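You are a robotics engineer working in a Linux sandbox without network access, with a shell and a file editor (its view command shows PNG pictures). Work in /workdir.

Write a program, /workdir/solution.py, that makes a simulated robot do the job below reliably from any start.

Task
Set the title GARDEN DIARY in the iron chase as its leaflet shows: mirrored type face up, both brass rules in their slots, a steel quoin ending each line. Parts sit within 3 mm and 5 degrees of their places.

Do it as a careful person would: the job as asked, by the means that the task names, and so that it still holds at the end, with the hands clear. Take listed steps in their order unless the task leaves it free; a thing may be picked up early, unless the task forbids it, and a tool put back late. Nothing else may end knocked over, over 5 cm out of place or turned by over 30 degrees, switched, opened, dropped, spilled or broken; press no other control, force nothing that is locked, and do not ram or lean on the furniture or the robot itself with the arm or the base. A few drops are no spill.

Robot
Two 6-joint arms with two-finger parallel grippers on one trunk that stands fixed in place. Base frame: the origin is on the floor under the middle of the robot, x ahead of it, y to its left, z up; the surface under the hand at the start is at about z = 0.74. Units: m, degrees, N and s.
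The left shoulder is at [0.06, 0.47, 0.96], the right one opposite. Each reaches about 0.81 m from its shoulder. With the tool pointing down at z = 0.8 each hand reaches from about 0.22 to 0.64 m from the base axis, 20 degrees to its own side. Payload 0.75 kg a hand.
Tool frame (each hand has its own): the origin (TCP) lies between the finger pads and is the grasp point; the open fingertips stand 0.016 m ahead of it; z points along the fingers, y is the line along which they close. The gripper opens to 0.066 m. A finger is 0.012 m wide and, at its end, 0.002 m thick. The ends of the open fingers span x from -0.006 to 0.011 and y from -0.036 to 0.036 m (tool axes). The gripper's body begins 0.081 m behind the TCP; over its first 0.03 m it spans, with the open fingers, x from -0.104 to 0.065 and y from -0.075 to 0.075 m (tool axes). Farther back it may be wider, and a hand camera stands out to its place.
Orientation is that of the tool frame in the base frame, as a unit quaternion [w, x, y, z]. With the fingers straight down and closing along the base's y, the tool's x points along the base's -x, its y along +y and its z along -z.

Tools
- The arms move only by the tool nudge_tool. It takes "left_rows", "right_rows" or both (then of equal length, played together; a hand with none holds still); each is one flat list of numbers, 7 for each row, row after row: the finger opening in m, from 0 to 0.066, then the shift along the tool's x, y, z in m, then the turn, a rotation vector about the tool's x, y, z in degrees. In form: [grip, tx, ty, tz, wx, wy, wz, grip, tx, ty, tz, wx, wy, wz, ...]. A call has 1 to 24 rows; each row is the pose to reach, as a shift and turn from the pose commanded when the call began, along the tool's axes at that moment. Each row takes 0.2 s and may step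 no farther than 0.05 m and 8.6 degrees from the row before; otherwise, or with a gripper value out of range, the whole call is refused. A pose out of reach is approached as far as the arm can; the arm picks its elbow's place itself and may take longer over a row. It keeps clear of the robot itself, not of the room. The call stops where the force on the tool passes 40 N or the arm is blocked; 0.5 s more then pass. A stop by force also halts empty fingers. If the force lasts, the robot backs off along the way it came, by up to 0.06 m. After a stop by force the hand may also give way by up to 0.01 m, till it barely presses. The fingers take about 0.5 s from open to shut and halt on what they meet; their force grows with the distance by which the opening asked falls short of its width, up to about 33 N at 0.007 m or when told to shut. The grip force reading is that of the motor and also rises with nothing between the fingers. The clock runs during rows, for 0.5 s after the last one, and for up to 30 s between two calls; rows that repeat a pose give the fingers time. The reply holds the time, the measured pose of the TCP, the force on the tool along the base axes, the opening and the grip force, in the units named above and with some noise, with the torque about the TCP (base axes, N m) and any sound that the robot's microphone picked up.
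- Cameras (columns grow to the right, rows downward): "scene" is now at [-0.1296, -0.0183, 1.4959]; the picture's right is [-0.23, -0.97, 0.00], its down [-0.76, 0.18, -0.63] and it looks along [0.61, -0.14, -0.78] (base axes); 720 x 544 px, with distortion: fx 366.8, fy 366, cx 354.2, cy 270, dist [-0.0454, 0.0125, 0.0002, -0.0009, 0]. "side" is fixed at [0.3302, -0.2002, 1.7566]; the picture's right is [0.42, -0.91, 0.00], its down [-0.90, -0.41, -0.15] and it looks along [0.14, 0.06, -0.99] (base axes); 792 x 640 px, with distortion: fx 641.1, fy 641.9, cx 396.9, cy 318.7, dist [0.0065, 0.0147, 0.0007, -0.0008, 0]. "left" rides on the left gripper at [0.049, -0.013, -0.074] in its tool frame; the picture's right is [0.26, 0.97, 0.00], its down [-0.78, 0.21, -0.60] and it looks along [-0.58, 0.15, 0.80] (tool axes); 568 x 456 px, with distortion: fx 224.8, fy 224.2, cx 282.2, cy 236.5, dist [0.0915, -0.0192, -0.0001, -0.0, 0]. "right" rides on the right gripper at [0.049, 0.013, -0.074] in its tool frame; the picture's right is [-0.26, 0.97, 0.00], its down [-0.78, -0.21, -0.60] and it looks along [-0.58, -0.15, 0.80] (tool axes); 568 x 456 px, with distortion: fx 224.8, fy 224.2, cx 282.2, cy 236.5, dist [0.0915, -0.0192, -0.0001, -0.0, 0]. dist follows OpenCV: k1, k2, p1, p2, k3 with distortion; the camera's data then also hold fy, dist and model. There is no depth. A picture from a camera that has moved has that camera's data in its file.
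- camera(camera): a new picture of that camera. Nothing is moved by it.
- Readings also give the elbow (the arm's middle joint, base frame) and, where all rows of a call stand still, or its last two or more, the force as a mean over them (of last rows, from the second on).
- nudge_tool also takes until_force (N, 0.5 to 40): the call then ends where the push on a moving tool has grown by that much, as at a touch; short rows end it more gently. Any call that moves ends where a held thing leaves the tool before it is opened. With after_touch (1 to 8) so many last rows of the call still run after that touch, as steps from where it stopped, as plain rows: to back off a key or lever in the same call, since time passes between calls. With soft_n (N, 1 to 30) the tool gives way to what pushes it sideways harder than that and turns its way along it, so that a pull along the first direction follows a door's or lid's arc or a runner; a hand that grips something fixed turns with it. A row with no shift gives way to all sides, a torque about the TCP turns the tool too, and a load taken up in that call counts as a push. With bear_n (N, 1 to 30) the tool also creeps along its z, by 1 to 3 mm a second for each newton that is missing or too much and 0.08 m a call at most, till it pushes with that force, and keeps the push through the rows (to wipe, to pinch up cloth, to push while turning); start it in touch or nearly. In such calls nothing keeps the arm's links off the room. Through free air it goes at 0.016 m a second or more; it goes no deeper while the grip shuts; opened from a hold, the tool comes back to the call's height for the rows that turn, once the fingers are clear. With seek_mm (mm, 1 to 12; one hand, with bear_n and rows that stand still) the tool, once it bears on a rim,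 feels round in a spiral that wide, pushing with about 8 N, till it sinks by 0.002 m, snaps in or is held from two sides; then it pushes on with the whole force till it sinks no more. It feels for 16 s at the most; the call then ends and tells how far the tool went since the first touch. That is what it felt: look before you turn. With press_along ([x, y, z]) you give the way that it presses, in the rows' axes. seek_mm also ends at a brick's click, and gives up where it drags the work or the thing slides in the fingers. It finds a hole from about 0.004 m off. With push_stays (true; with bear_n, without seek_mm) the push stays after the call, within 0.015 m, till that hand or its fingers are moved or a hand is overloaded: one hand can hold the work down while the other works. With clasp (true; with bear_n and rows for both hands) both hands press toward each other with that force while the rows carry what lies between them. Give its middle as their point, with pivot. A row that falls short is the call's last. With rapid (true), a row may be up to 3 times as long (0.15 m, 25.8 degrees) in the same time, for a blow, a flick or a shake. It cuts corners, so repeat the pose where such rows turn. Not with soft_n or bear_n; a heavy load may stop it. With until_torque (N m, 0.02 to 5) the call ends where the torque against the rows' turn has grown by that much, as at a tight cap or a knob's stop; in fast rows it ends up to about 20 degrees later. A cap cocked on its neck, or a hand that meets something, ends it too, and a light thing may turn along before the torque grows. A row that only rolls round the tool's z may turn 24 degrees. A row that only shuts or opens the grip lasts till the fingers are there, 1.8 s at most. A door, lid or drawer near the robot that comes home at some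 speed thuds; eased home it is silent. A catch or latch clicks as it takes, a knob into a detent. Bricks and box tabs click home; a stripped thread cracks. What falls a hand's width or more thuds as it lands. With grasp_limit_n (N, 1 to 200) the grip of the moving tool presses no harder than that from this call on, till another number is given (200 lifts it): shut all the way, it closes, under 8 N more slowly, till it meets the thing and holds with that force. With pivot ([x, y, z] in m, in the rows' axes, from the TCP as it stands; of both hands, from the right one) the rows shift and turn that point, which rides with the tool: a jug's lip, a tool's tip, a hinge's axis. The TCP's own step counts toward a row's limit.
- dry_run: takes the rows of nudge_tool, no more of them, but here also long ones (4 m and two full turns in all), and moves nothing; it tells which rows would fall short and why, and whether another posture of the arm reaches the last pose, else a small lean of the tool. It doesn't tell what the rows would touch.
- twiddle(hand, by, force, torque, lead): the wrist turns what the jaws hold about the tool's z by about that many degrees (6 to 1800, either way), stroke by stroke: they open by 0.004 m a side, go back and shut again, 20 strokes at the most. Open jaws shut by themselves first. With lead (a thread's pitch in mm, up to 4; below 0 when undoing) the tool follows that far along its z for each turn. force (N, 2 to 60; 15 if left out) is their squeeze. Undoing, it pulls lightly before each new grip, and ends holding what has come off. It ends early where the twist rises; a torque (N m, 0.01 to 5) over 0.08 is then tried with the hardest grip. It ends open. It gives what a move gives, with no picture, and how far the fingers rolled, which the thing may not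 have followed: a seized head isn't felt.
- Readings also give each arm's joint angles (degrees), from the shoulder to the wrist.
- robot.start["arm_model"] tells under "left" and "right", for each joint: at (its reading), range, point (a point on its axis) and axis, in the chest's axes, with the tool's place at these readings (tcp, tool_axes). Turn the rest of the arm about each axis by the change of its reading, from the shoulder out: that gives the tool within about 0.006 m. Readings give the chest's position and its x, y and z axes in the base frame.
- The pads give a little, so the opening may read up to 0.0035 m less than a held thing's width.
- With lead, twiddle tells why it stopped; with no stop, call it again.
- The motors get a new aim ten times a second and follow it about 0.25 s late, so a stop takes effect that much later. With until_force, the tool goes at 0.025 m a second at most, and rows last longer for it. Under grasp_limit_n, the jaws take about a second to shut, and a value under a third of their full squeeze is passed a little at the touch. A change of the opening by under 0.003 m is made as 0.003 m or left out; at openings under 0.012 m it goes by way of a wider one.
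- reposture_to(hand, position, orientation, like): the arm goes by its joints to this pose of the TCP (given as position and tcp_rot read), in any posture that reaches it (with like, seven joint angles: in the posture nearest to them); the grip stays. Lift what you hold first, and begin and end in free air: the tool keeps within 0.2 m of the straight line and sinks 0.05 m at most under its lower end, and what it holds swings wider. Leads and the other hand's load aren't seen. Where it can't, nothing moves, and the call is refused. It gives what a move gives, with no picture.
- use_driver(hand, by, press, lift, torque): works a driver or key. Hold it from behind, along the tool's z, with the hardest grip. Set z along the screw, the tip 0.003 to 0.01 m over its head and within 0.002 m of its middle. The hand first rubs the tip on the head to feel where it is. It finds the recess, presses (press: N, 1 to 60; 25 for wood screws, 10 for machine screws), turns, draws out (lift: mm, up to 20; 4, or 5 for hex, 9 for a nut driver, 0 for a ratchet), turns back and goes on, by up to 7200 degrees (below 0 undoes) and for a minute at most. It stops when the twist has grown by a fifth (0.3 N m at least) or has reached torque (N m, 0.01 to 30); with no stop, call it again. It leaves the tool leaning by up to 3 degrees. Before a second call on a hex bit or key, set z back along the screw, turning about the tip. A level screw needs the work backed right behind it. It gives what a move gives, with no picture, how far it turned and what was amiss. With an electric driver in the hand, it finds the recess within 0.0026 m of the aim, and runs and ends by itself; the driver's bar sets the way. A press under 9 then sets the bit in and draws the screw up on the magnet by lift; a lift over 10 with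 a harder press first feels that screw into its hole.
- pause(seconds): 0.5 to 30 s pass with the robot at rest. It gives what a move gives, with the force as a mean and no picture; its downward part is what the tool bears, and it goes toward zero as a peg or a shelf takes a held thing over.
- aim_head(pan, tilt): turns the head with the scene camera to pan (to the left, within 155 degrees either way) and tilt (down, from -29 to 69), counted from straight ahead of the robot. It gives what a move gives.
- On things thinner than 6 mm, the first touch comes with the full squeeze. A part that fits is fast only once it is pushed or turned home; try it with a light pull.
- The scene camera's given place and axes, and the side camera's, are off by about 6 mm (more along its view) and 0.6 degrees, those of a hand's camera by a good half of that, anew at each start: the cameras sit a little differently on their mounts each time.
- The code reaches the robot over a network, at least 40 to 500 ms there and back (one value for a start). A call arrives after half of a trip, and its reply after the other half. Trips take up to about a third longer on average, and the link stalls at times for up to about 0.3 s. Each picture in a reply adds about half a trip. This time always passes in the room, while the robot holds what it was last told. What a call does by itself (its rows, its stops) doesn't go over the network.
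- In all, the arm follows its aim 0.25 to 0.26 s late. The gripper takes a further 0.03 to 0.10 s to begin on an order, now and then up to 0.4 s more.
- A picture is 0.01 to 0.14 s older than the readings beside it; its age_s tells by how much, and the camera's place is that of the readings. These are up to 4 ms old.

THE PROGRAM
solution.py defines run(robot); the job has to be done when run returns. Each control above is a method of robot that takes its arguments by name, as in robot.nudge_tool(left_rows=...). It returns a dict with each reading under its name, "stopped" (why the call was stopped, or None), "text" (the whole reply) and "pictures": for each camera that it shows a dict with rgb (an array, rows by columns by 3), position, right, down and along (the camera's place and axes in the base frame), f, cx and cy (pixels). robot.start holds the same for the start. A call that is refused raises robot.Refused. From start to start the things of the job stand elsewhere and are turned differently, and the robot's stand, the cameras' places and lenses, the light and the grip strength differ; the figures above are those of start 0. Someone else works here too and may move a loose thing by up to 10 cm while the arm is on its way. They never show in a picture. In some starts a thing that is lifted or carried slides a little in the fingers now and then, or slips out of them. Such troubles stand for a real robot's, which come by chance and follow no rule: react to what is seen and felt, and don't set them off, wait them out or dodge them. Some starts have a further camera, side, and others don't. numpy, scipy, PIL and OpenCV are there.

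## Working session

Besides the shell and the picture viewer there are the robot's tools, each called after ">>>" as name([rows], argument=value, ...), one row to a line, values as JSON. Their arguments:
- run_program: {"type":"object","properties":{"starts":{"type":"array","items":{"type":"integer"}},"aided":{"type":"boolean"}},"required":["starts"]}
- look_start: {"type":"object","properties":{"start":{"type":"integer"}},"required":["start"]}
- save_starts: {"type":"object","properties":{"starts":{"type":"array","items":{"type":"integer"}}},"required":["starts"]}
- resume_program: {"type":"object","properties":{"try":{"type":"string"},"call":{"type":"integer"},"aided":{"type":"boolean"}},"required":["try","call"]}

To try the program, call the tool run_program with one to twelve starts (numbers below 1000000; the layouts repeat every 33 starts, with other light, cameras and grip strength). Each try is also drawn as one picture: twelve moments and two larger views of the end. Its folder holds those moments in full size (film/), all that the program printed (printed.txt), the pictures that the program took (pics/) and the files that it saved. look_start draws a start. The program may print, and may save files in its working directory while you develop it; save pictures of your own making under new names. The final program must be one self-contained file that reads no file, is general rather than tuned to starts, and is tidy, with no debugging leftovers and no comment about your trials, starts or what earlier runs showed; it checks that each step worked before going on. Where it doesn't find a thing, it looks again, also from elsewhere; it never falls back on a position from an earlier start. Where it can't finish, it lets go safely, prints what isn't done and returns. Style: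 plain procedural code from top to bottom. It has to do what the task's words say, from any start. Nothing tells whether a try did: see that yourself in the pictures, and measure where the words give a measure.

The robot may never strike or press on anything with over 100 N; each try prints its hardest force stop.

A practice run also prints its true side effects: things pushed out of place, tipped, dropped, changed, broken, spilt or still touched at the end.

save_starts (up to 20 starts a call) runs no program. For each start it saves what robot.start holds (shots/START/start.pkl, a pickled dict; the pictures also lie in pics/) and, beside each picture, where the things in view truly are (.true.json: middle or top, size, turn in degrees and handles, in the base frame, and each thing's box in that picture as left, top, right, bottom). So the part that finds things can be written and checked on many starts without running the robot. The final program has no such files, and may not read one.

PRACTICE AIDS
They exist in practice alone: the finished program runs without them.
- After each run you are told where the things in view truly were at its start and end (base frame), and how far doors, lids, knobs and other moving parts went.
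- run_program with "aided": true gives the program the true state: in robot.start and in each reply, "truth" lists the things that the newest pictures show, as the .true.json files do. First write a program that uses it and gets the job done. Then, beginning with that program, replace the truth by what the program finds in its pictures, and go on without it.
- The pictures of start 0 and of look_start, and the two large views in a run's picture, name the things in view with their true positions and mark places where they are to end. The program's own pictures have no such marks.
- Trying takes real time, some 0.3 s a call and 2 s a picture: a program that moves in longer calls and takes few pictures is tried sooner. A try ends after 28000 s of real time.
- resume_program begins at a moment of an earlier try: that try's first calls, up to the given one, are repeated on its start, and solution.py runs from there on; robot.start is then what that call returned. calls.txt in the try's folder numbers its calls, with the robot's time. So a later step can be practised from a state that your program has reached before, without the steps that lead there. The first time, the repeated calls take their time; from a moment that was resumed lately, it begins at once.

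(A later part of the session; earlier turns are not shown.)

```bash
cd /workdir && cat src/50_survey.py src/60_handling.py
```

```text
# ---------------------------------------------------------------- what lies where

class Trouble(Exception):
    """The job cannot go on."""


def within(T, half, points, margin=0.0):
    """Which points lie over a rectangle of the given half sizes at the pose T."""
    local = (np.asarray(points)[..., :2] - T[:2, 3]) @ T[:2, :2]
    return (np.abs(local) < np.asarray(half)[:2] + margin).all(-1)


def ground_at(point):
    """Height and colour of what a loose part stands on."""
    if any(within(tray, np.array(TRAY) / 2, point) for tray in WORLD["trays"].values()):
        return TABLE + TRAY_FLOOR, TRAY_COLOUR
    return TABLE, TABLE_COLOUR


def chase_in(view, wood):
    """The empty chase in the head's picture, turned so that its lighter strip lies along the second line, or None."""
    but_paper = dict(view, open=cv2.erode((view["image"][..., 2] < 0.75 * wood[0]).astype(np.uint8), np.ones((3, 3))))
    for _, _, x, y, yaw in scan(but_paper, "chase", np.arange(0.25, 0.8, 0.005), np.arange(-0.55, 0.35, 0.005), TABLE + FRAME, 0.4)[:3]:
        fit = fit_model(view, inverse(view["T"]) @ flat(x, y, TABLE, yaw), chase_model(),
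                        (0.01, 0.01, 0.002, 0.005, 0.005, 0.1), (4, 2), spacing=0.005)
        strips = grid(np.linspace(-0.07, 0.07, 29), np.array([1, -1]) * (CHANNEL[1] + SLOT[0]) / 2, STRIP)
        first, second = np.median(brightness(sample(view["image"], project(view, apply(fit["T"], strips)))), axis=1)
        if fit["share"] > 0.6 and 0.04 < abs(first - second) < 0.5:
            T = view["T"] @ fit["T"]
            return flat(*T[:2, 3], TABLE, yaw_of(T) + 180 * (first > second))
    return None


def trays_in(view, wood):
    """The two trays in the head's picture, the right one first."""
    only_wood = dict(view, open=(greyness(cv2.blur(view["image"], (3, 3))) < 1.45 * greyness(wood)).astype(np.uint8))
    matches = scan(only_wood, "tray", np.arange(0.15, 0.9, 0.008), np.arange(-0.8, 0.5, 0.008), TABLE + 0.008, 0.45)[:2]
    fits = [view["T"] @ fit_model(view, inverse(view["T"]) @ flat(x, y, TABLE, yaw), tray_model(), (0.01, 0.01, 0.0005, 0.002, 0.002, 0.1),
                                  (6, 3), spacing=0.005)["T"] for _, _, x, y, yaw in sorted(matches, key=lambda match: match[3])]
    return [flat(*T[:2, 3], TABLE, yaw_of(T)) for T in fits]


def wall_in(view, wood):
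    """The y at which the table ends at the wall on the right."""
    ys = np.arange(-0.45, -0.9, -0.004)
    table, shown = overhead(view, np.arange(0.27, 0.75, 0.01), ys, TABLE)
    return ys[np.argmax(np.mean(shown & (goldenness(table) > goldenness(wood) - 0.09), axis=1) < 0.15)]


def look_over_table():
    """Finds the chase, the trays and the wall with the head's camera."""
    for pan, tilt in ((-12, 50), (-25, 55), (5, 55), (-12, 40), (-12, 62)):
        WORLD["robot"].aim_head(pan=pan, tilt=tilt)
        view = look("scene")
        wood = np.median(overhead(view, np.arange(0.245, 0.29, 0.005), np.arange(-0.45, 0.2, 0.005), TABLE)[0], axis=(0, 1))
        chase, trays, wall = chase_in(view, wood), trays_in(view, wood), wall_in(view, wood)
        if chase is not None and len(trays) == 2 and wall < trays[0][1, 3] - TRAY[1] / 2:
            WORLD.update(chase=chase, trays=dict(zip(HANDS, trays)), wall=wall)
            return
    raise Trouble("the chase and the two trays were not found")


def fit_part(view, kind, T, rough=False):
    """Measures a loose part near the pose T. The leeway is wide while the arm is not calibrated."""
    leeway = (0.01, 0.01, 0.008, 0.07, 0.07, 0.2) if rough else (0.01, 0.01, 0.002, 0.008, 0.008, 0.2)
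    reaches = (14, 8, 3, 2) if kind in RULES else (6, 3, 2)
    ground = SHADE if kind in TUMBLED else ground_at(T[:3, 3])[1]
    length, width, height = SIZE[kind]
    models = [part_model(kind)]
    if kind == "quoin":   # its foot is chamfered, so one that has tumbled looks narrower or wider
        models += [[block([-x / 2, -width / 2, 0], [x / 2, width / 2, height], STEEL)] for x in (0.016, 0.0186, 0.02, 0.021, 0.0235)]
    fit = max((fit_model(view, inverse(view["T"]) @ T, model, leeway, reaches, ground=ground) for model in models),
              key=lambda fit: fit["share"])
    share = fit["share"]
    if kind in GLYPHS:
        share = (share + share_of(fit, fit["points"][:, 2] > height + RELIEF / 2)) / 2
    top = grid(np.linspace(-0.47, 0.47, 29) * length, np.array([-0.3, 0, 0.3]) * width, height)
    top = sample(view["image"], project(view, apply(fit["T"], top)))
    if kind in RULES:   # a bright grain of the table has a rule's outline, and a rule's side looks like a fallen one
        ends = share_of(fit, np.abs(fit["directions"][:, 0]) < 0.1)
        fit["sure"] = share > 0.5 and fit["count"] > 70 and np.percentile(goldenness(top), 90) > 0.5 and (kind == "rule" or ends > 0.4)
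    elif kind in TUMBLED:
        fit["sure"] = share > 0.84 and fit["count"] > 40 and np.median(goldenness(top)) > 0.18 and np.std(brightness(top)) < 0.1
    else:
        fit["sure"] = share > 0.72 and fit["count"] > (45 if kind == "quoin" else 70)
    fit["merit"] = fit["count"] * share ** 4
    return fit


def family(kind):
    """What a part is, however it lies."""
    return kind.split()[-1]


def kinds_with(sought):
    """The kinds of part that are always looked for, and the sought one also as a plain block, as it looks once it has tumbled."""
    return [kind for kind in SIZE if kind not in TUMBLED or family(kind) == sought]


def parts_in(view, kinds, rough=False, near=None):
    """The loose parts in a hand's picture, or only those near a known part, as (kind, fit)."""
    half, middle, spots = 0.24, view["T"], []
    if near is not None:
        half, middle, spots = 0.11, near["T"], [[(1, near["kind"], *near["T"][:2, 3], yaw_of(near["T"]))]]
    xs, ys = (np.arange(-half, half, 0.002) + at for at in middle[:2, 3])
    matches = [match for kind in kinds for match in scan(view, kind, xs, ys, TABLE + SIZE[kind][2] + 0.003, 0.7 if kind in GLYPHS else 0.6)]
    for match in sorted(matches, reverse=True):
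        wanted = near is None or apart(middle, shift(*match[2:4])) < (0.04 if match[1] in RULES else 0.02)
        if wanted and not within(WORLD["chase"], OUTER, match[2:4], 0.0):
            spot = next((s for s in spots if np.hypot(*np.subtract(s[0][2:4], match[2:4])) < 0.012), None)
            spots.append([match]) if spot is None else spot.append(match)
    found = []
    for spot in spots:
        tried = [match for match in spot if match[1] not in TUMBLED][:4] + [match for match in spot if match[1] in TUMBLED][:4]
        fits = [(kind, fit_part(view, kind, flat(x, y, ground_at((x, y))[0], yaw), rough)) for _, kind, x, y, yaw in tried]
        found += sorted((f for f in fits if f[1]["sure"]), key=lambda f: f[1]["merit"])[-1:]
    found.sort(key=lambda f: -f[1]["count"])
    return [f for i, f in enumerate(found)
            if all(np.linalg.norm(f[1]["T"][:3, 3] - other[1]["T"][:3, 3]) > 0.015 for other in found[:i])]


def upright(T):
    return flat(*T[:2, 3], ground_at(T[:3, 3])[0], yaw_of(T))


def forget(part):
    WORLD["loose"] = [other for other in WORLD["loose"] if other is not part]


def note_part(kind, T, merit=np.inf):
    """Enters a part in the list of loose ones, unless something else has been seen better in that place."""
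    rivals = [p for p in WORLD["loose"] if apart(p["T"], T) < (0.06 if p["kind"] in RULES and kind in RULES else 0.014)]
    if any(rival["merit"] > merit for rival in rivals):
        return None
    for rival in rivals:
        forget(rival)
    usual = yaw_of(rivals[0]["T"]) if rivals else yaw_of(T) if merit == np.inf else -90
    if kind in EITHER_WAY and abs(wrap(yaw_of(T) - usual)) > 90:
        T = T @ spin("z", 180)
    WORLD["loose"].append(dict(kind=kind, T=T, merit=min(merit, 1000)))
    return WORLD["loose"][-1]


def note_parts_in(view, sought=None):
    for kind, fit in parts_in(view, kinds_with(sought)):
        note_part(kind, upright(view["T"] @ fit["T"]), fit["merit"])


def viewpoint(hand, point, yaw, lean=0.0, distance=0.2):
    """A reachable pose from which the hand's camera sees a point clear of the fingers, or None."""
    bearing = from_shoulder(hand, point)[1]
    sight = ARMS[hand]["mount"] @ shift(0, -0.55 * distance, 0.835 * distance)
    for more in (0, 10, 20, 30, 40):
        rotation = (spin("z", bearing) @ spin("y", -lean - more) @ spin("z", yaw - bearing) @ DOWN)[:3, :3]
        T = pose(rotation, np.asarray(point) - rotation @ sight[:3, 3])
        T[2, 3] = max(T[2, 3], 0.82 + 0.001 * abs(lean + more))
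        if T[0, 3] < 0.62 and reachable(hand, T, 2):
            return T
    return None


def survey(hand):
    """Looks at the hand's tray from several sides and calibrates the arm on the letters there. Returns the pictures."""
    tray = WORLD["trays"][hand][:3, 3] + [0, 0, 0.025]
    bearing = from_shoulder(hand, tray)[1]
    views, sightings = [], []
    for attempt in range(3):
        stations = ((-0.05, 0.04, -100, 0, 0.19), (-0.03, -0.05, -70, 15, 0.21), (-0.09, 0.0, -20, -10, 0.17),
                    (0.03, 0.0, 0, 25, 0.23), (-0.03, 0.0, 30, 0, 0.24), (-0.03, 0.06, 75, 18, 0.19), (-0.05, -0.04, 110, 0, 0.19))
        for x, y, yaw, lean, distance in stations:
            T = viewpoint(hand, tray + [x + 0.04 * attempt, y, 0], bearing + yaw + 15 * attempt, lean, distance)
            if T is not None and travel(hand, T, OPEN):
                views.append(look(hand))
        if not views or not measure_mount(views):
            continue
        sightings = [(view, fit, kind, TABLE + TRAY_FLOOR) for view in map(aligned, views)
                     for kind, fit in parts_in(view, LETTERS, rough=True)
                     if within(WORLD["trays"][hand], np.array(TRAY) / 2, (view["T"] @ fit["T"])[:3, 3], 0.02)]
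        if len(sightings) >= 12 and calibrate(hand, sightings) < 0.0012:
            return views
    raise Trouble(f"the {hand} arm could not be calibrated")


def match_arms(left_views):
    """Corrects the shoulders' zeros, which one arm cannot tell alone, so that both arms see a letter in one place."""
    letters = [(kind, (view["T"] @ fit["T"])[:3, 3]) for view in map(aligned, left_views) for kind, fit in parts_in(view, LETTERS)]
    for _, point in sorted(letters, key=lambda letter: from_shoulder("right", letter[1])[0])[:12:4]:
        T = viewpoint("right", point + [0, 0, 0.023], from_shoulder("right", point)[1])
        if T is None or not travel("right", T, OPEN):
            continue
        view = look("right")
        seen = [(kind, (view["T"] @ fit["T"])[:3, 3]) for kind, fit in parts_in(view, LETTERS)]
        pairs = [(a, b) for kind, a in letters for other, b in seen if kind == other and np.linalg.norm(a - b) < 0.04]
        if pairs:
            middle = np.mean(pairs, axis=(0, 1))
            swings = [np.cross(ARMS[hand]["axes"][0], middle - ARMS[hand]["points"][0])[:2] for hand in HANDS]
            angles = np.linalg.solve(np.transpose(swings), np.median([a - b for a, b in pairs], axis=0)[:2])
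            ARMS["right"]["offsets"][0] += angles[0]
            ARMS["left"]["offsets"][0] -= angles[1]
            return


def known(kind):
    """The loose parts of a kind, the nearest to the right arm first."""
    return sorted((p for p in WORLD["loose"] if family(p["kind"]) == kind), key=lambda p: from_shoulder("right", p["T"][:3, 3])[0])


def search(kind, wanted, near, radius=1.0):
    """Looks over the table, outward from a point, till so many loose parts of a kind are known."""
    spots = [(near[0], near[1], yaw) for yaw in (0, 90, -90)]
    spots += [(x, y, yaw) for yaw in (0, 70) for x in np.arange(0.26, 0.75, 0.12) for y in np.arange(-0.6, 0.4, 0.15)]
    for x, y, yaw in sorted(spots, key=lambda s: np.hypot(s[0] - near[0], s[1] - near[1]) + 0.3 * (s[2] == 70)):
        if len(known(kind)) >= wanted:
            return
        hand = min(HANDS, key=lambda hand: from_shoulder(hand, (x, y))[0])
        T = viewpoint(hand, (x, y, TABLE + 0.023), from_shoulder(hand, (x, y))[1] + yaw)
        if np.hypot(x - near[0], y - near[1]) < radius and T is not None and travel(hand, T, OPEN):
            note_parts_in(look(hand), kind)
# ---------------------------------------------------------------- taking parts up and putting them down

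def grip(kind, quarters=0, lean=0.0):
    """The tool's pose in the frame of a part that it holds: so many quarter turns round it, the camera's side leant down."""
    if kind == "fallen rule":   # low down, and off its middle to leave room for the other hand
        return spin("z", 90 * quarters) @ shift(-0.016, 0, 0.001) @ DOWN @ spin("y", -lean) @ shift(*-PINCH)
    back = 0.7 * max(0.0, 0.0095 - SIZE[kind][0] / 2) * (quarters % 2 == 0)
    return shift(-back, 0, min(GRIP_HEIGHT, SIZE[kind][2] - 0.0074)) @ spin("z", 90 * quarters) @ DOWN @ spin("y", -lean) @ shift(*-PINCH)


def width_held(kind, hold):
    return np.abs(hold[:3, 1]) @ SIZE[kind]


def outline(half, spacing=0.006):
    """Points round a rectangle of the given half sizes."""
    corners = np.array([[1, 1, 0], [-1, 1, 0], [-1, -1, 0], [1, -1, 0]]) * [*half[:2], 0]
    return np.vstack([np.linspace(a, b, int(np.linalg.norm(b - a) / spacing) + 2) for a, b in zip(corners, np.roll(corners, 1, 0))])


def clearance(points, T, half):
    """The least distance of points from a rectangle, seen from above; negative if one lies inside."""
    beyond = np.abs((points[:, :2] - T[:2, 3]) @ T[:2, :2]) - np.asarray(half)[:2]
    return np.min(np.linalg.norm(np.maximum(beyond, 0), axis=1) + np.minimum(beyond.max(1), 0), initial=1.0)


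def footprints(*but):
    """The loose parts as rectangles."""
    return [(part["T"], np.array(SIZE[part["kind"]]) / 2) for part in WORLD["loose"] if not any(part is other for other in but)]


def hand_room(T, opening, things):
    """How far the open fingers and the camera at the pose T stay from rectangles that are as high as type."""
    edges = np.vstack([np.linspace(FINGER_END[a], FINGER_END[b], 6) for a, b in ((1, 0), (3, 4), (1, 3))])
    points = apply(T, np.vstack([CAMERA_BROW, *(finger_points(edges, side, opening) for side in (-1, 1))]))
    points = points[points[:, 2] < TABLE + 0.034]
    return min((clearance(points, *rectangle) for rectangle in things), default=1.0)


def room_beside(parts, T, opening):
    return hand_room(T, opening, footprints(*parts) + [(WORLD["chase"], OUTER)])


def easiest_grasp(parts, ignoring=()):
    """The easiest way for either hand to take one of these parts, or None.

    The plain grasp is the one in which parts are set. Others come in leant or askew, and the jaws turn the part straight."""
    ways = [(-100, "right", number, 0, 0, 0, 1) for number in range(len(parts))]
    for number, part in enumerate(parts):
        short = part["kind"] not in RULES
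        ways += [(abs(lean) + 2.5 * abs(skew) + 8 * (quarters % 2) - 20 * spare + 35 * (hand == "left"),
                  hand, number, quarters, lean, skew, spare)
                 for hand in HANDS for quarters in range(0, 4, 2 - short) for lean in (0, 10, -10, 20, -20, 30, -30, 40, 45)
                 for skew in (0, 12, -12, 24, -24)[:1 + 4 * short] for spare in (1, -1.5) if lean >= 0 or part["kind"] != "fallen rule"]
    for cost, hand, number, quarters, lean, skew, spare in sorted(ways):
        part = parts[number]
        hold = grip(part["kind"], quarters, lean)
        T = part["T"] @ spin("z", skew) @ hold
        if reachable(hand, T, spare) and reachable(hand, lifted(T), spare):
            span = width_held(part["kind"], spin("z", skew) @ hold)
            for opening in (span + 0.018, span + 0.011):
                if room_beside([part, *ignoring], T, opening) > 0.003:
                    return dict(hand=hand, part=part, hold=hold, T=T, opening=opening, plain=cost == -100)
    return None


def pick(grasp):
    """Takes a part after a last look at it. Returns the grip as it truly is, or None if the hand stays empty."""
    hand, part, hold, T, opening = (grasp[key] for key in ("hand", "part", "hold", "T", "opening"))
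    kind, from_part = part["kind"], inverse(part["T"]) @ T
    for rise in np.array([1, 2]) * HOVER + HOVER * (kind in RULES):
        hover = shift(*0.025 * (kind in RULES) * T[:2, 0], rise) @ T
        if not travel(hand, hover if reachable(hand, hover) else shift(z=HOVER) @ T, opening):
            return None
        view = look(hand)
        if seen := [(other, view["T"] @ fit["T"]) for other, fit in parts_in(view, kinds_with(family(kind)), near=part)]:
            break
    fresh = note_part(*seen[0]) if seen else None
    forget(part)
    if fresh is None or fresh["kind"] != kind:
        note_parts_in(view, family(kind))
        return None
    T = fresh["T"] @ from_part
    if abs(wrap(yaw_of(fresh["T"]) - yaw_of(part["T"]))) > 10 or not reachable(hand, T, -2) or room_beside([fresh], T, opening) < 0.001:
        return None
    if not (move(hand, shift(z=0.024) @ T) and settle(hand, T, 0.002)):
        return None
    truly = inverse(T @ inverse(hold)) @ tool_pose(hand)
    if not shut_on(hand, kind, hold):
        move(hand, opening=opening)
        return None
    forget(fresh)
    return centred(truly, hold)


def centred(truly, hold):
    """A grip once the jaws have shut: they leave the part its errors along and round the line between them only."""
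    miss = twist(inverse(hold) @ truly)
    return hold @ untwist(miss * [1, 0, 1, 0, 1, 0])


def holds(hand, kind, hold):
    return -0.0045 < ARMS[hand]["gap"] - width_held(kind, hold) < 0.002


def shut_on(hand, kind, hold):
    """Shuts the fingers. Returns whether they hold the part."""
    move(hand, opening=0)
    ARMS[hand]["load"] = kind, hold
    return holds(hand, kind, hold)


def free_spot(hand, kind, hold, takings, shunned):
    """A pose on the bare table where a hand can put a part down and the right hand can take it in one of these grips, or None."""
    half = np.array(SIZE[kind][:2]) / 2 + (0, 0.016)
    things = footprints() + [(WORLD["chase"], OUTER)] + [(tray, np.array(TRAY) / 2) for tray in WORLD["trays"].values()]
    things += [(T, (0.02, 0.02)) for T in shunned]
    for taking in takings:
        spots = []
        for x, y, yaw in itertools.product(np.arange(0.26, 0.46, 0.015), np.arange(-0.45, 0.2, 0.015), range(-180, 180, 30)):
            T = flat(x, y, TABLE, yaw)
            reaches = [from_shoulder(h, apply(T @ g, (0, 0, -0.2)))[0] for h, g in ((hand, hold), ("right", taking))]
            if max(reaches) < 0.58:
                points = apply(T, outline(half, 0.015))
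                room = min(points[:, 0].min() - TABLE_EDGE, *(clearance(points, *thing) for thing in things))
                spots.append((max(*reaches, 0.5) - 3 * min(room, 0.025) + 1e-5 * abs(yaw), room, x, y, yaw))
        for _, room, x, y, yaw in sorted(spots):
            T = flat(x, y, TABLE, yaw)
            if (room > 0.006 and reachable(hand, shift(-0.008) @ T @ hold, 2) and reachable("right", shift(-0.008) @ T @ taking, 4)
                    and all(room_beside([], T @ way, width_held(kind, way) + 0.016) > 0.005 for way in (hold, taking))):
                return T
    return None


def put_down(hand, kind, hold, takings=()):
    """Stands a held part on a free spot of the table and lets go of it there. Returns it, or None if it has slipped out.

    Unless other grips are named, the right hand is to take it next, as nearly in the plain grip as there is room for."""
    takings = takings or [grip(kind, 0, lean) for lean in (0, 10, 20, 30) if lean == 0 or hand == "left"]
    tried = []
    while holds(hand, kind, hold):
        spot = free_spot(hand, kind, hold, takings, tried) if len(tried) < 5 else None
        if spot is None:
            raise Trouble("there is no free spot on the table")
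        tried.append(spot)
        T = spot @ hold
        lowered = travel(hand, shift(z=0.03) @ T) and holds(hand, kind, hold) and move(hand, shift(z=-0.006) @ T, stride=0.008)
        if lowered and holds(hand, kind, hold) and tool_pose(hand)[2, 3] < T[2, 3] + 0.009:
            part = note_part(kind, upright(tool_pose(hand) @ inverse(hold)))
            move(hand, opening=width_held(kind, hold) + 0.016)
            move(hand, lifted(tool_pose(hand)), stride=0.02)
            return part
    return None
```

```bash
cd /workdir && cat src/65_righting.py src/70_chase.py
```

```text
# ---------------------------------------------------------------- righting a part that has slipped out of the fingers and tumbled

def ribbed_side(hand, hold):
    """Along which side of its y a held fallen rule has its ribs, as 1 or -1; a fine line, dark or bright, runs beside them."""
    face = grid(np.sign(hold[0, 3]) * np.arange(0.028, 0.068, 0.001), np.linspace(-0.01125, 0.01125, 91), SIZE["fallen rule"][2])
    here, lead = tool_pose(hand), 0
    for roll in (0, 20, -20):
        move(hand, shift(z=0.04) @ here @ spin("x", roll))
        view = look(hand)
        pixels = project(view, apply(inverse(hold @ ARMS[hand]["mount"]), face))
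        light = cv2.blur(brightness(sample(view["image"], pixels)), (13, 1))
        middle, beside = light[4:-4], np.array([light[:-8], light[8:]])
        lines = np.maximum(beside.min(0) - middle, middle - beside.max(0))
        lead += lines[-12:].max(0).mean() - lines[:12].max(0).mean()
    return 1 if lead > 0 else -1


def meeting(grips):
    """The pose of a rule in the air at which both hands hold it most easily in these grips, each from its own side, or None."""
    choices = []
    for x, y, yaw, roll in itertools.product((0.36, 0.41, 0.46), (-0.05, 0, 0.05), range(-180, 180, 20), (45, -45)):
        T = flat(x, y, TABLE + 0.13, yaw) @ spin("x", roll)
        right, left = (T @ grips[hand] for hand in HANDS)
        if max(right[2, 2], left[2, 2]) < 0 and right[1, 2] - left[1, 2] > 0.7 and all(
                reachable(hand, T @ grips[hand] @ shift(z=back), 2) for hand in HANDS for back in (0, -0.05)):
            wrists = np.degrees([posture(hand, T @ grips[hand])[4:] for hand in HANDS])
            choices.append((min(*wrists[:, 0], *190 - np.abs(wrists[:, 1])) - abs(wrap(yaw, 180)) / 2, T))
    return max(choices, key=lambda choice: choice[0])[1] if choices else None


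def hand_over(giver, hold):
    """Passes a rule that one hand holds by its top and foot to the other, which takes it by its sides.

    Returns the hand that had it last and its grip, which is None if the rule has slipped out."""
    taker = HANDS[1 - HANDS.index(giver)]
    move(giver, lifted(tool_pose(giver)), stride=0.02)
    hold = shift(z=SIZE["rule"][2] / 2) @ spin("x", 90 * ribbed_side(giver, hold)) @ shift(z=-SIZE["rule"][1] / 2) @ hold
    taking = spin("z", 180 * (hold[0, 3] < 0)) @ shift(-0.016, 0, -0.004) @ grip("rule", 0, 20)
    T = meeting({giver: hold, taker: taking})
    if T is None:
        raise Trouble("a fallen rule could not be stood up")
    for _ in range(3):
        if not (holds(giver, "rule", hold) and travel(giver, T @ hold)):
            continue
        WORLD["working"] = taker
        rule = tool_pose(giver) @ inverse(hold)
        waiting = rule @ taking @ shift(z=-0.05)
        if travel(taker, waiting, 0.034) and holds(giver, "rule", hold) and move(taker, rule @ taking, stride=0.008, dwell=1):
            truly = centred(inverse(rule) @ tool_pose(taker), taking)
            if shut_on(taker, "rule", taking):
                move(giver, opening=0.04)
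                move(giver, tool_pose(giver) @ shift(z=-0.05), stride=0.015)
                WORLD["working"] = giver
                return taker, truly
        move(taker, opening=0.034)
        move(taker, waiting, stride=0.015)
    if holds(giver, "rule", hold):
        raise Trouble("a fallen rule could not be stood up")
    return giver, None


def ridged(hold):
    """Whether the quoin in the right hand has its ridged face up; the ridges' edges are 2 mm apart."""
    across = np.arange(-0.012, 0.012, 0.0002)
    face, window = grid(np.arange(-0.006, 0.006, 0.0004), across, SIZE["quoin"][2]), np.hanning(len(across))
    here = shift(z=0.01) @ lifted(tool_pose("right"))
    for lean in (0, 15, -15):
        if not (move("right", here, here @ spin("y", lean)) and holds("right", "quoin", hold)):
            break
        view = look("right")
        light = brightness(sample(view["image"], project(view, apply(inverse(hold @ ARMS["right"]["mount"]), face)))).mean(1)
        if 2 * abs(np.average((light - light.mean()) * np.exp(2j * np.pi * across / 0.002), weights=window)) > 0.005:
            return True
    return False


def roll_over(kind, hold):
    """Turns the block in the right hand onto its next face: takes it anew leant one way and lets go of it leant the other."""
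    leant = grip(kind, 0, 44)
    part = put_down("right", kind, hold, [leant])
    if part and pick(dict(hand="right", part=part, hold=leant, T=part["T"] @ leant, opening=SIZE[kind][1] + 0.018)) is not None:
        put_down("right", kind, shift(z=GRIP_HEIGHT - apply(leant, PINCH)[2]) @ grip(kind, 0, -31))
# ---------------------------------------------------------------- the chase

@functools.cache
def places(spread=True):
    """The parts in the leaflet's order, as (kind, pose in the chase). A line is spread evenly, or pushed up to its start."""
    parts = [("rule", shift(0, side * np.mean(SLOT), BED)) for side in (1, -1)]
    for line, y in zip(LINES, np.array([1, -1]) * np.mean(CHANNEL)):
        widths = np.array([WIDTHS[kind] for kind in line])
        gap = spread * (2 * INNER[0] - widths.sum()) / (len(line) + 1)
        parts += [(kind, shift(x, y, BED)) for kind, x in zip(line, INNER[0] - np.cumsum(widths + gap) + widths / 2)]
    return sorted(parts, key=lambda part: {"rule": 1, "quoin": 2}.get(part[0], 0))


def set_parts_model(but=None):
    return [box for index, T in WORLD["set"].items() if index != but for box in placed(part_model(places()[index][0]), T)]


def measure_chase(view, held=(), expected=False):
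    """Measures the chase in a hand's picture, near where it was last seen. Returns whether it is there.

    Its long edges agree also after a shift along them, so a share of the edges across it has to agree too.
    Less has to agree where it is expected, because it has only just been seen or touched."""
    last = WORLD["chase"]
    guess = flat(*last[:3, 3], yaw_of(last))
    fit = fit_model(view, inverse(view["T"]) @ guess, chase_model(), (0.006, 0.006, 0.002, 0.008, 0.008, 0.06), (10, 5, 2),
                    set_parts_model() + placed(held, inverse(guess)), spacing=0.003)
    ends = np.abs(fit["directions"][:, 1]) > 0.9
    least_share, least_count, least_ends = (0.33, 35, 0.15) if expected else (0.42, 55, 0.36)
    if fit["share"] < least_share or fit["count"] < least_count or (ends.sum() >= 10 and share_of(fit, ends) < least_ends):
        return False
    WORLD["chase"] = view["T"] @ fit["T"]
    return True


def find_chase(held=()):
    """Looks for the chase with the right hand's camera, from farther off each time; held is a model in the tool's frame."""
    for distance, aside in ((0.22, 0), (0.27, 40), (0.3, -40), (0.34, 80), (0.34, -80)):
        last = WORLD["chase"]
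        T = viewpoint("right", last[:3, 3], from_shoulder("right", last[:3, 3])[1] + aside, 0, distance)
        if T is None or not travel("right", T):
            continue
        view = look("right")
        xs, ys = (np.arange(-0.26, 0.26, 0.005) + middle for middle in last[:2, 3])
        matches = scan(view, "chase", xs, ys, TABLE + FRAME, 0.25)[:5]
        guesses = [flat(x, y, TABLE, yaw_of(last) + wrap(yaw - yaw_of(last), 180)) for _, _, x, y, yaw in matches]
        for guess in [last, *guesses, last @ shift(0.012), last @ shift(-0.012)]:
            WORLD["chase"] = guess
            if all(measure_chase(view, placed(held, tool_pose("right"))) for _ in range(2)):
                return
        WORLD["chase"] = last
    raise Trouble("the chase was not found")


def workable(chase, spare):
    """Whether the right hand reaches every place of the chase at this pose."""
    return all(reachable("right", chase @ places()[i][1] @ grip(places()[i][0]), spare) for i in (0, 6, 13, 14, 15, 16))


def working_place():
    """The nearest pose to which the chase slides freely and where it is well in the right hand's reach, or None."""
    chase = WORLD["chase"]
    things = footprints() + [(tray, np.array(TRAY) / 2) for tray in WORLD["trays"].values()]
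    rim, choices = apply(chase, outline(OUTER, 0.012)), []
    for x in np.arange(0.33, 0.52, 0.01):
        for y in np.arange(-0.26, -0.04, 0.01):
            way = np.array([x, y, chase[2, 3]]) - chase[:3, 3]
            swept = np.vstack([rim + share * way for share in np.linspace(0.15, 1, 8)])
            room = min(swept[:, 0].min() - TABLE_EDGE, *(clearance(swept, *thing) for thing in things))
            reach = from_shoulder("right", (x, y))[0]
            choices.append((np.linalg.norm(way) + 2 * max(reach - 0.47, 0) + 8 * max(0.012 - room, 0), *way))
    moved = (shift(*way) @ chase for _, *way in sorted(choices))
    return next((T for T in moved if workable(T, 3)), None)


def handles(way):
    """Reachable poses for pinching the chase's rim and drawing it that way, as (pose of the tool, opening)."""
    chase, ahead = WORLD["chase"], way / np.linalg.norm(way)
    rims = [(flat((INNER[0] + OUTER[0]) / 2, side * np.mean(CHANNEL), BED, 90), OUTER[0] - INNER[0]) for side in (-1, 1)]
    rims += [(flat(x, (CHANNEL[1] + OUTER[1]) / 2, BED), OUTER[1] - CHANNEL[1]) for x in np.arange(-0.06, 0.061, 0.015)]
    things = footprints() + [(chase @ T, np.array(SIZE[places()[index][0]]) / 2) for index, T in WORLD["set"].items()]
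    choices = []
    for rim, width in [(chase @ spin("z", half) @ rim, width) for half in (0, 180) for rim, width in rims]:
        lever = rim[:3, 3] - chase[:3, 3]
        askew = abs(np.cross(lever, ahead)[2]) + max(0, -lever @ ahead) + 0.06 * abs(rim[:3, 0] @ ahead)
        choices += [(askew + 0.003 * lean, *rim[:3, 3], yaw_of(rim), width + 0.016, lean) for lean in (0, 8, 16, 24, 32)]
    for _, x, y, z, along, opening, lean in sorted(choices):
        bearing = from_shoulder("right", (x, y))[1]
        for yaw in sorted(along + np.array([0, 180]), key=lambda yaw: abs(wrap(yaw - bearing))):
            T = flat(x, y, z, bearing) @ spin("y", -lean) @ spin("z", yaw - bearing) @ DOWN @ shift(*-PINCH)
            if all(reachable("right", U, 1) for U in (T, lifted(T), shift(*way) @ T)) and hand_room(T, opening, things) > 0.002:
                yield T, opening


def drag(T, way, opening):
    """Pinches the chase's rim at the pose T and slides the chase that way, the fingertips resting on its bed."""
    lead = np.array([0, 0, -0.006])
    if not move("right", shift(*lead) @ T, stride=0.005) or off_by("right", T) > 0.008:
        return
    move("right", opening=0)
    T = tool_pose("right")
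    for share in [*np.linspace(0, 1, int(np.linalg.norm(way) / 0.025) + 2)[1:], 1]:
        wanted = shift(*share * way) @ T
        if ARMS["right"]["gap"] < 0.008 or not move("right", shift(*lead) @ wanted, stride=0.008, dwell=1):
            break
        lead = np.clip(lead + 0.8 * (wanted - tool_pose("right"))[:3, 3], (-0.04, -0.04, -0.01), (0.04, 0.04, -0.005))
    here = tool_pose("right")
    WORLD["chase"] = shift(*(here - T)[:2, 3]) @ WORLD["chase"]
    move("right", here)
    move("right", opening=opening - 0.006)


def draw_chase_near():
    """Slides the chase over the table till the right hand reaches all of it."""
    find_chase()
    for _ in range(7):
        goal = None if workable(WORLD["chase"], 2) else working_place()
        way = None if goal is None else goal[:3, 3] - WORLD["chase"][:3, 3]
        handle = None if goal is None else next(handles(way), None)
        if handle is None:
            break
        from_chase, opening = inverse(WORLD["chase"]) @ handle[0], handle[1]
        if travel("right", shift(z=0.035) @ handle[0], opening) and measure_chase(look("right"), expected=True):
            drag(WORLD["chase"] @ from_chase, way, opening)
        find_chase()
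    if not workable(WORLD["chase"], 0):
        raise Trouble("the chase could not be drawn into reach")
```

```bash
cd /workdir && cat src/80_setting.py src/90_run.py; cat dev/tail.py; cat dev/mkexp.sh; cat dev/edit.py; cat tmp/fq.py
```

```text
# ---------------------------------------------------------------- setting a part in the chase

def measure_held(view, kind, hold):
    """The grip as the right hand's picture shows it; a part may have slid in the fingers.

    A rule shows too little of itself from there. It is pressed level in its slot instead."""
    if kind == "rule":
        return hold
    seen = inverse(hold @ ARMS["right"]["mount"])
    near, far = (fit_model(view, seen, part_model(kind), leeway, reaches, ground=FURNITURE[0], spacing=0.001) for leeway, reaches in (
        ((0.001, 0.0003, 0.001, 0.004, 0.015, 0.004), (5, 3, 2)), ((0.005, 0.0003, 0.005, 0.004, 0.15, 0.004), (16, 10, 5, 2))))
    fit = far if far["share"] > near["share"] + 0.08 else near
    return centred(inverse(ARMS["right"]["mount"] @ fit["T"]), hold) if fit["share"] > 0.45 and fit["count"] > 30 else hold


def shoulder_side(seat):
    return np.sign(apply(inverse(seat), ARMS["right"]["points"][0])[1])


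def way_in(index):
    """Poses of a part on its way into its place: tilted, one edge dips in and finds the wall, then the part finds its end.

    A step gives that edge's distance from the end and from the wall, its height over the strips (mm), roll and pitch.
    Where a distance is negative the arm gives way, so each step also works a few millimetres off."""
    kind, place = places(spread=False)[index]
    if kind == "rule":
        steps = ((10, 3.5, 4, 10, 4), (10, 3.5, -4, 10, 4), (10, -5, -5, 10, 4), (10, -4, -9, 4, 4), (-10, -3, -9, 4, 4),
                 (-10, -3, -10, 4, 0), (-10, 0, -14, 0, 0), (11, 0, -14, 0, 0), (-9, 0, -14, 0, 0), (1, 0, -12, 0, 0))
    elif kind == "quoin":
        steps = ((8, 3.5, 4, 7, 0), (-3, 3.5, 4, 7, 0), (-3, 3.5, -5, 7, 0), (-3, -4, -6, 7, 0), (-2, -3, -8, 3, 0),
                 (0, 0, -8, 0, 0), (6, 0, -8, 0, 0), (4, 0, -13, 0, 0))
    else:
        steps = ((8, 3.5, 4, 7, 0), (8, 3.5, -5, 7, 0), (8, -4, -6, 7, 0), (7, -3, -8, 3, 0), (6, 0, -8, 0, 0),
                 (-2.5, 0, -8, 0, 0), (-1.5, 0, -13, 0, 0))
    seat = WORLD["chase"] @ place
    side = shoulder_side(seat)
    corner = np.array(SIZE[kind]) * (0.5, 0.5 * side, 0)
    return [seat @ shift(*corner + (-end / 1000, -side * wall / 1000, STRIP - BED + height / 1000))
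            @ spin("x", -side * roll) @ spin("y", pitch) @ shift(*-corner) for end, wall, height, roll, pitch in steps]


def let_go(kind):
    here = tool_pose("right")
    move("right", here, opening=SIZE[kind][1] + 0.009)
    move("right", shift(z=0.04) @ here, stride=0.01)


def insert(index, hold):
    """Sets the part that the right hand holds and lets go of it. Returns whether it went home."""
    kind, place = places()[index]
    just_found = False
    for _ in range(6):
        above = shift(z=0.018) @ way_in(index)[0] @ shift(x=-0.025 * (kind == "rule")) @ hold
        if not (travel("right", above) and holds("right", kind, hold)):
            return False
        view = look("right")
        hold = measure_held(view, kind, hold)
        held = placed(part_model(kind), inverse(hold))
        just_found = not (measure_chase(view, placed(held, tool_pose("right")), just_found) or just_found)
        if just_found:
            find_chase(held)
        if not workable(WORLD["chase"], -2):
            return False
        first, *rest = (T @ hold for T in way_in(index))
        if just_found or not (settle("right", first, 0.0015) and holds("right", kind, hold)):
            continue
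        move("right", *rest, stride=0.002, dwell=1)
        along, _, height = (inverse(WORLD["chase"] @ place) @ tool_pose("right") @ inverse(hold))[:3, 3]
        if height < 0.002 and abs(along) < 0.0055 and holds("right", kind, hold):
            let_go(kind)
            return True
    return False


def measure_seat(view, index):
    """A set part's pose in the chase, from a picture in which the chase is measured, or None if it is not seen there."""
    kind, stood = places()[index][0], WORLD["set"][index]
    leeway = (0.002, 0.0004, 0.004, 0.005, 0.06, 0.003) if kind == "rule" else (0.003, 0.002, 0.002, 0.03, 0.03, 0.05)
    fit = fit_model(view, inverse(view["T"]) @ WORLD["chase"] @ stood, part_model(kind), leeway,
                    (8, 4, 2), placed(chase_model() + set_parts_model(index), inverse(stood)), spacing=0.001)
    return inverse(WORLD["chase"]) @ view["T"] @ fit["T"] if fit["share"] > 0.45 and fit["count"] > 30 else None


def seated(index, T):
    kind, place = places()[index]
    corners = np.array(SIZE[kind]) * [[x, y, 1] for x in (-0.5, 0.5) for y in (-0.5, 0.5)]
    off = apply(T, corners) - apply(place, corners)
    return bool((np.abs(off[:, :2]) < (0.005, 0.0025)).all() and off[:, 2].max() < 0.004 and np.ptp(off[:, 2]) < 0.006)


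def check_seat(index):
    """Looks at a set part, from other sides if need be, and notes where it stands. Returns whether it is seated.

    A rule is looked at aslant, so that its height shows."""
    kind, place = places()[index]
    side = shoulder_side(WORLD["chase"] @ place)
    slants = [spin("x", roll * side) @ shift(-back, 0, 0.08) for roll, back in ((-22, 0.03), (22, 0.03), (-12, 0.01), (12, 0.01))]
    stations = (WORLD["chase"] @ place @ T @ grip(kind) for T in [shift(z=0.04)] * (kind != "rule") + slants)
    for T in itertools.islice((T for T in stations if reachable("right", T, -1)), 3):
        if off_by("right", T) > 0.01:
            travel("right", T, OPEN)
        view = look("right")
        seen = measure_seat(view, index) if measure_chase(view, expected=True) else None
        if seen is not None:
            along = min(seen[0, 3], places(spread=False)[index][1][0, 3])
            WORLD["set"][index] = shift(along, *place[1:3, 3]) if seated(index, seen) else seen
            if seated(index, seen):
                return True
    return False


def grip_again(index):
    """Shuts the right hand on a part that stands in the chase. Returns the grip, or None if the hand stays empty."""
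    kind, stood = places()[index][0], WORLD["set"][index]
    from_chase = shift(*stood[:2, 3], max(stood[2, 3], BED)) @ grip(kind)
    for _ in range(3):
        if not travel("right", shift(z=HOVER) @ WORLD["chase"] @ from_chase, SIZE[kind][1] + 0.011):
            continue
        if not measure_chase(look("right"), expected=True):
            find_chase()
        elif settle("right", WORLD["chase"] @ from_chase, 0.002):
            hold = centred(inverse(WORLD["chase"] @ stood) @ tool_pose("right"), grip(kind))
            if shut_on("right", kind, hold):
                return hold
            let_go(kind)
    return None
# ---------------------------------------------------------------- the job

def unset(kind):
    """How many parts of a kind are still to be set."""
    return sum(other == kind and index not in WORLD["set"] for index, (other, _) in enumerate(places()))


def next_grasp(kind):
    """A grasp of a part of this kind or, where none has room round it, of a part that stands in the way."""
    parts = known(kind)
    grasp = easiest_grasp(parts)
    if grasp is not None or not parts:
        return grasp
    near = [other for other in WORLD["loose"] if other["kind"] != kind and apart(other["T"], parts[0]["T"]) < 0.15]
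    for other in sorted(near, key=lambda other: apart(other["T"], parts[0]["T"])):
        grasp = easiest_grasp(parts, [other]) and easiest_grasp([other])
        if grasp is not None:
            return grasp
    return None


def fetch(kind):
    """Brings a part of this kind into the right hand, in the plain grip. Returns that grip."""
    for attempt in range(24):
        search(kind, 1, WORLD["chase"][:3, 3])
        grasp = next_grasp(kind)
        if grasp is None and (attempt > 3 or not known(kind)):
            raise Trouble(f"no {kind} was found within reach")
        if grasp is None:
            doubtful = known(kind)[0]
            forget(doubtful)
            search(kind, unset(kind), doubtful["T"][:3, 3], 0.25)
            continue
        hand, taken = grasp["hand"], grasp["part"]["kind"]
        hold = pick(grasp)
        if hold is not None and taken == "fallen rule":
            (hand, hold), taken = hand_over(hand, hold), "rule"
        elif hold is not None and grasp["plain"] and family(taken) == kind:
            if taken not in TUMBLED and (kind != "quoin" or ridged(hold)):
                return hold
            roll_over(taken, hold)
            hold = None
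        if hold is not None:
            put_down(hand, taken, hold)
        search(family(taken), unset(family(taken)), tool_pose(hand)[:3, 3], 0.25)
    raise Trouble(f"no {kind} could be taken")


def set_part(index, hold=None):
    """Sets one part, which may be in the hand already, and checks it; if it is not seated it is taken out and set anew."""
    kind = places()[index][0]
    for attempt in range(5):
        hold = fetch(kind) if hold is None else hold
        if insert(index, hold):
            WORLD["set"][index] = places(spread=kind == "quoin")[index][1]
            if check_seat(index) or attempt >= 3:
                return
            hold = grip_again(index)
            del WORLD["set"][index]
        elif holds("right", kind, hold):
            put_down("right", kind, hold)
            hold = None
            draw_chase_near()
        else:
            hold = None
            search(kind, unset(kind), tool_pose("right")[:3, 3], 0.25)
    raise Trouble(f"the {kind} did not go in")


def mend(index):
    """Slides and presses a set type to its place; a rule or a quoin is taken out and set anew."""
    (kind, place), hold = places()[index], grip_again(index)
    if kind in GLYPHS and hold is not None:
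        move("right", WORLD["chase"] @ place @ shift(-0.0015, 0, -0.001) @ hold, stride=0.001, dwell=1)
        let_go(kind)
        WORLD["set"][index] = place
    else:
        del WORLD["set"][index]
        set_part(index, hold)


def go_over_work():
    """Looks at all set parts once more and mends those that are off. Returns those that are still not seen seated.

    Setting has pushed the lines up to their starts, so their last types may have to be slid back."""
    off = [index for index, (kind, place) in enumerate(places())
           if not check_seat(index) or (kind in GLYPHS and WORLD["set"][index][0, 3] - place[0, 3] > 0.002)]
    for index in reversed(off):
        mend(index)
    return [index for index in off if not check_seat(index)]


def prepare():
    """Finds the things, calibrates the arms and brings the chase into reach."""
    for hand in HANDS:
        park(hand)
    look_over_table()
    left_views, right_views = survey("left"), survey("right")
    match_arms(left_views)
    for view in left_views + right_views:
        note_parts_in(aligned(view))
    draw_chase_near()


def clear_hands():
    """Puts down what a hand still holds, on a free spot or else right under it, and takes both hands away."""
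    for hand, arm in ARMS.items():
        if arm["opening"] == 0 and arm["load"] and holds(hand, *arm["load"]):
            kind, hold = arm["load"]
            try:
                put_down(hand, kind, hold)
            except Trouble:
                move(hand, upright(tool_pose(hand) @ inverse(hold)) @ hold, stride=0.008)
        if arm["opening"] == 0:
            move(hand, opening=arm["gap"] + 0.01)
    for hand in HANDS:
        park(hand)


def run(robot):
    WORLD.update(robot=robot, working=None, trays={}, loose=[], set={})
    for hand in HANDS:
        set_up_arm(robot.start, hand)
    try:
        prepare()
        for index in range(len(places())):
            set_part(index)
        undone = go_over_work()
    except (Trouble, robot.Refused) as trouble:
        print(f"Stopped before the last check: {trouble}")
        undone = [index for index in range(len(places())) if index not in WORLD["set"]]
    clear_hands()
    if undone:
        print("Not set, or not seen seated:", ", ".join(f"{places()[index][0]} (part {index + 1})" for index in undone))
    else:
        print("All parts are set.")


# ---- dev logging (not part of the final program)
import pickle as _pk, time as _tm, traceback as _tb, builtins as _bi, copy as _cp
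np.set_printoptions(precision=2, suppress=True, linewidth=200)
LOG = []
def _state():
    return dict(arms=_cp.deepcopy(ARMS), world=_cp.deepcopy({k: v for k, v in WORLD.items() if k != 'robot'}))
class _Rec:
    def __init__(s, r): s.r = r; s.start = r.start; s.Refused = r.Refused; s.n = globals().get('_N0', 0)
    def __getattr__(s, k):
        def f(**kw):
            t = _tm.time(); rep = getattr(s.r, k)(**kw); s.n += 1
            LOG.append(dict(k='call', n=s.n, name=k, kw=kw, dt=_tm.time() - t, text=rep.get('text', '')[-1500:], r={a: b for a, b in rep.items() if a not in ('pictures', 'text')}))
            if rep.get('stopped'): print('STOPPED', s.n, rep['stopped'][:110])
            return rep
        return f
_look, _move = look, move
def look(camera):
    v = _look(camera)
    LOG.append(dict(k='view', n=WORLD['robot'].n, v={a: b for a, b in v.items() if a not in ('image', 'open', 'rgb')}, png=cv2.imencode('.png', v['rgb'])[1], **_state()))
    return v
def move(hand, *t, **kw):
    q0 = ARMS[hand]['q'].copy(); ok = _move(hand, *t, **kw); a = ARMS[hand]
    LOG.append(dict(k='move', n=WORLD['robot'].n, h=hand, q0=q0, q=a['q'].copy(), qa=backward(a, a['aim'], a['q']), goal=posture(hand, t[-1]) if t else q0, T=tool_pose(hand), targets=t, kw=kw, gap=a['gap'], ok=ok))
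    return ok
def _slim(x):
    if isinstance(x, dict): return 'view' if 'rgb' in x else {k: _slim(v) for k, v in x.items()}
    if isinstance(x, (list, tuple)): return [_slim(v) for v in x]
    return x
def _spy(name, state=False):
    fn = globals()[name]
    def f(*a, **kw):
        LOG.append(dict(k='in', name=name, n=WORLD['robot'].n, a=_slim(a), **(_state() if state else {})))
        r = fn(*a, **kw)
        LOG.append(dict(k='out', name=name, n=WORLD['robot'].n, a=_slim(a), r=_slim(r), chase=WORLD.get('chase'), cpu=_tm.process_time()))
        return r
    globals()[name] = f
for _n in 'pick put_down insert fetch survey draw_chase_near search set_part go_over_work mend hand_over roll_over'.split():
    if _n in globals(): _spy(_n, True)
for _n in 'measure_held measure_chase settle calibrate find_chase check_seat measure_seat grip_again ribbed_side ridged'.split():
    if _n in globals(): _spy(_n)
_fit = fit_model
def fit_model(view, guess, model, *a, **kw):
    r = _fit(view, guess, model, *a, **kw)
    LOG.append(dict(k='fit', n=WORLD['robot'].n, what='chase' if len(model) > 5 else model[-1]['relief'] or '%.0fx%.0f' % tuple(model[0]['half'][:2] * 2000), guess=guess, T=r['T'], share=r['share'], count=r['count']))
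    return r
def _wrap(fn):
    def run(robot):
        t0 = _tm.time(); c0 = _tm.process_time(); rec = _Rec(robot)
        try: fn(rec)
        except Exception: print(_tb.format_exc()[-900:])
        finally:
            print('calls', rec.n, 'pics', sum(e['k'] == 'view' for e in LOG), 'real', round(_tm.time() - t0), 'cpu', round(_tm.process_time() - c0))
            _pk.dump(dict(log=LOG, end=_state()), open('log.pkl', 'wb'))
    return run
#!/bin/bash
# mkexp.sh RUN CALL BODY [extra line] : dev build that resumes with the logged state
cd /workdir; (python dev/embed.py $1 $2; echo "_N0=$2"; echo "$4"; cat $3) > tmp/exp.py; ./build.sh dev tmp/exp.py
def sub(p,a,b):
    p='/workdir/src/'+p+'.py' if '/' not in p else p
    s=open(p).read();assert s.count(a)==1,(p,a,s.count(a));open(p,'w').write(s.replace(a,b))
def cut(p,a,b,new):
    p='/workdir/src/'+p+'.py' if '/' not in p else p
    s=open(p).read();i=s.index(a);j=s.index(b,i) if b else len(s);open(p,'w').write(s[:i]+new+s[j:])
# all quoin sightings in survey views
import sys;sys.path.insert(0,'/workdir/dev');from load import *;load(globals());from logs import *
ims=[];T=[]
for r in sorted(os.path.basename(x) for a in sys.argv[1:] for x in glob.glob('runs/%s*'%a)):
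    L=getlog(r)['log'];s=[e for e in L if e['k']=='in' and e['name']=='set_part']
    if not s: continue
    s=s[0];true=sorted([p for p in s['world']['loose'] if p['kind']=='quoin'],key=lambda p:-p['merit'])[:2]
    for e in L:
        if e['k']!='view' or e['v']['camera']=='scene' or e['n']>36: continue
        restore(globals(),s);v=view_of(globals(),e)
        for k,f in parts_in(v,['quoin']):
            P=v['T']@f['T'];ok=min(apart(P,p['T']) for p in true)<0.02
            top=sample(v['image'],project(v,apply(f['T'],grid(np.linspace(-.007,.007,9),np.linspace(-.013,.013,9),0.021))))
            row=(f['share'],f['count'],np.percentile(goldenness(top),90),np.ptp(f['points'][:,0])*1000,f['T'][2,3]*1000,(P[2,3]-ground_at(P[:3,3])[0])*1000)
            if ok: T.append(row)
            else:
                print(r,e['n'],P[:3,3]*1000,np.array(row));c=project(v,f['T'][:3,3]).astype(int);im=np.pad(v['rgb'],((60,60),(60,60),(0,0)))[c[1]:c[1]+120,c[0]:c[0]+120,::-1]
                ims.append(cv2.resize(im,None,fx=2,fy=2))
print(len(T));print(np.percentile(T,[0,2,10,50,90,98,100],axis=0))
if ims: cv2.imwrite('tmp/a.png',np.hstack(ims[:7]))
```

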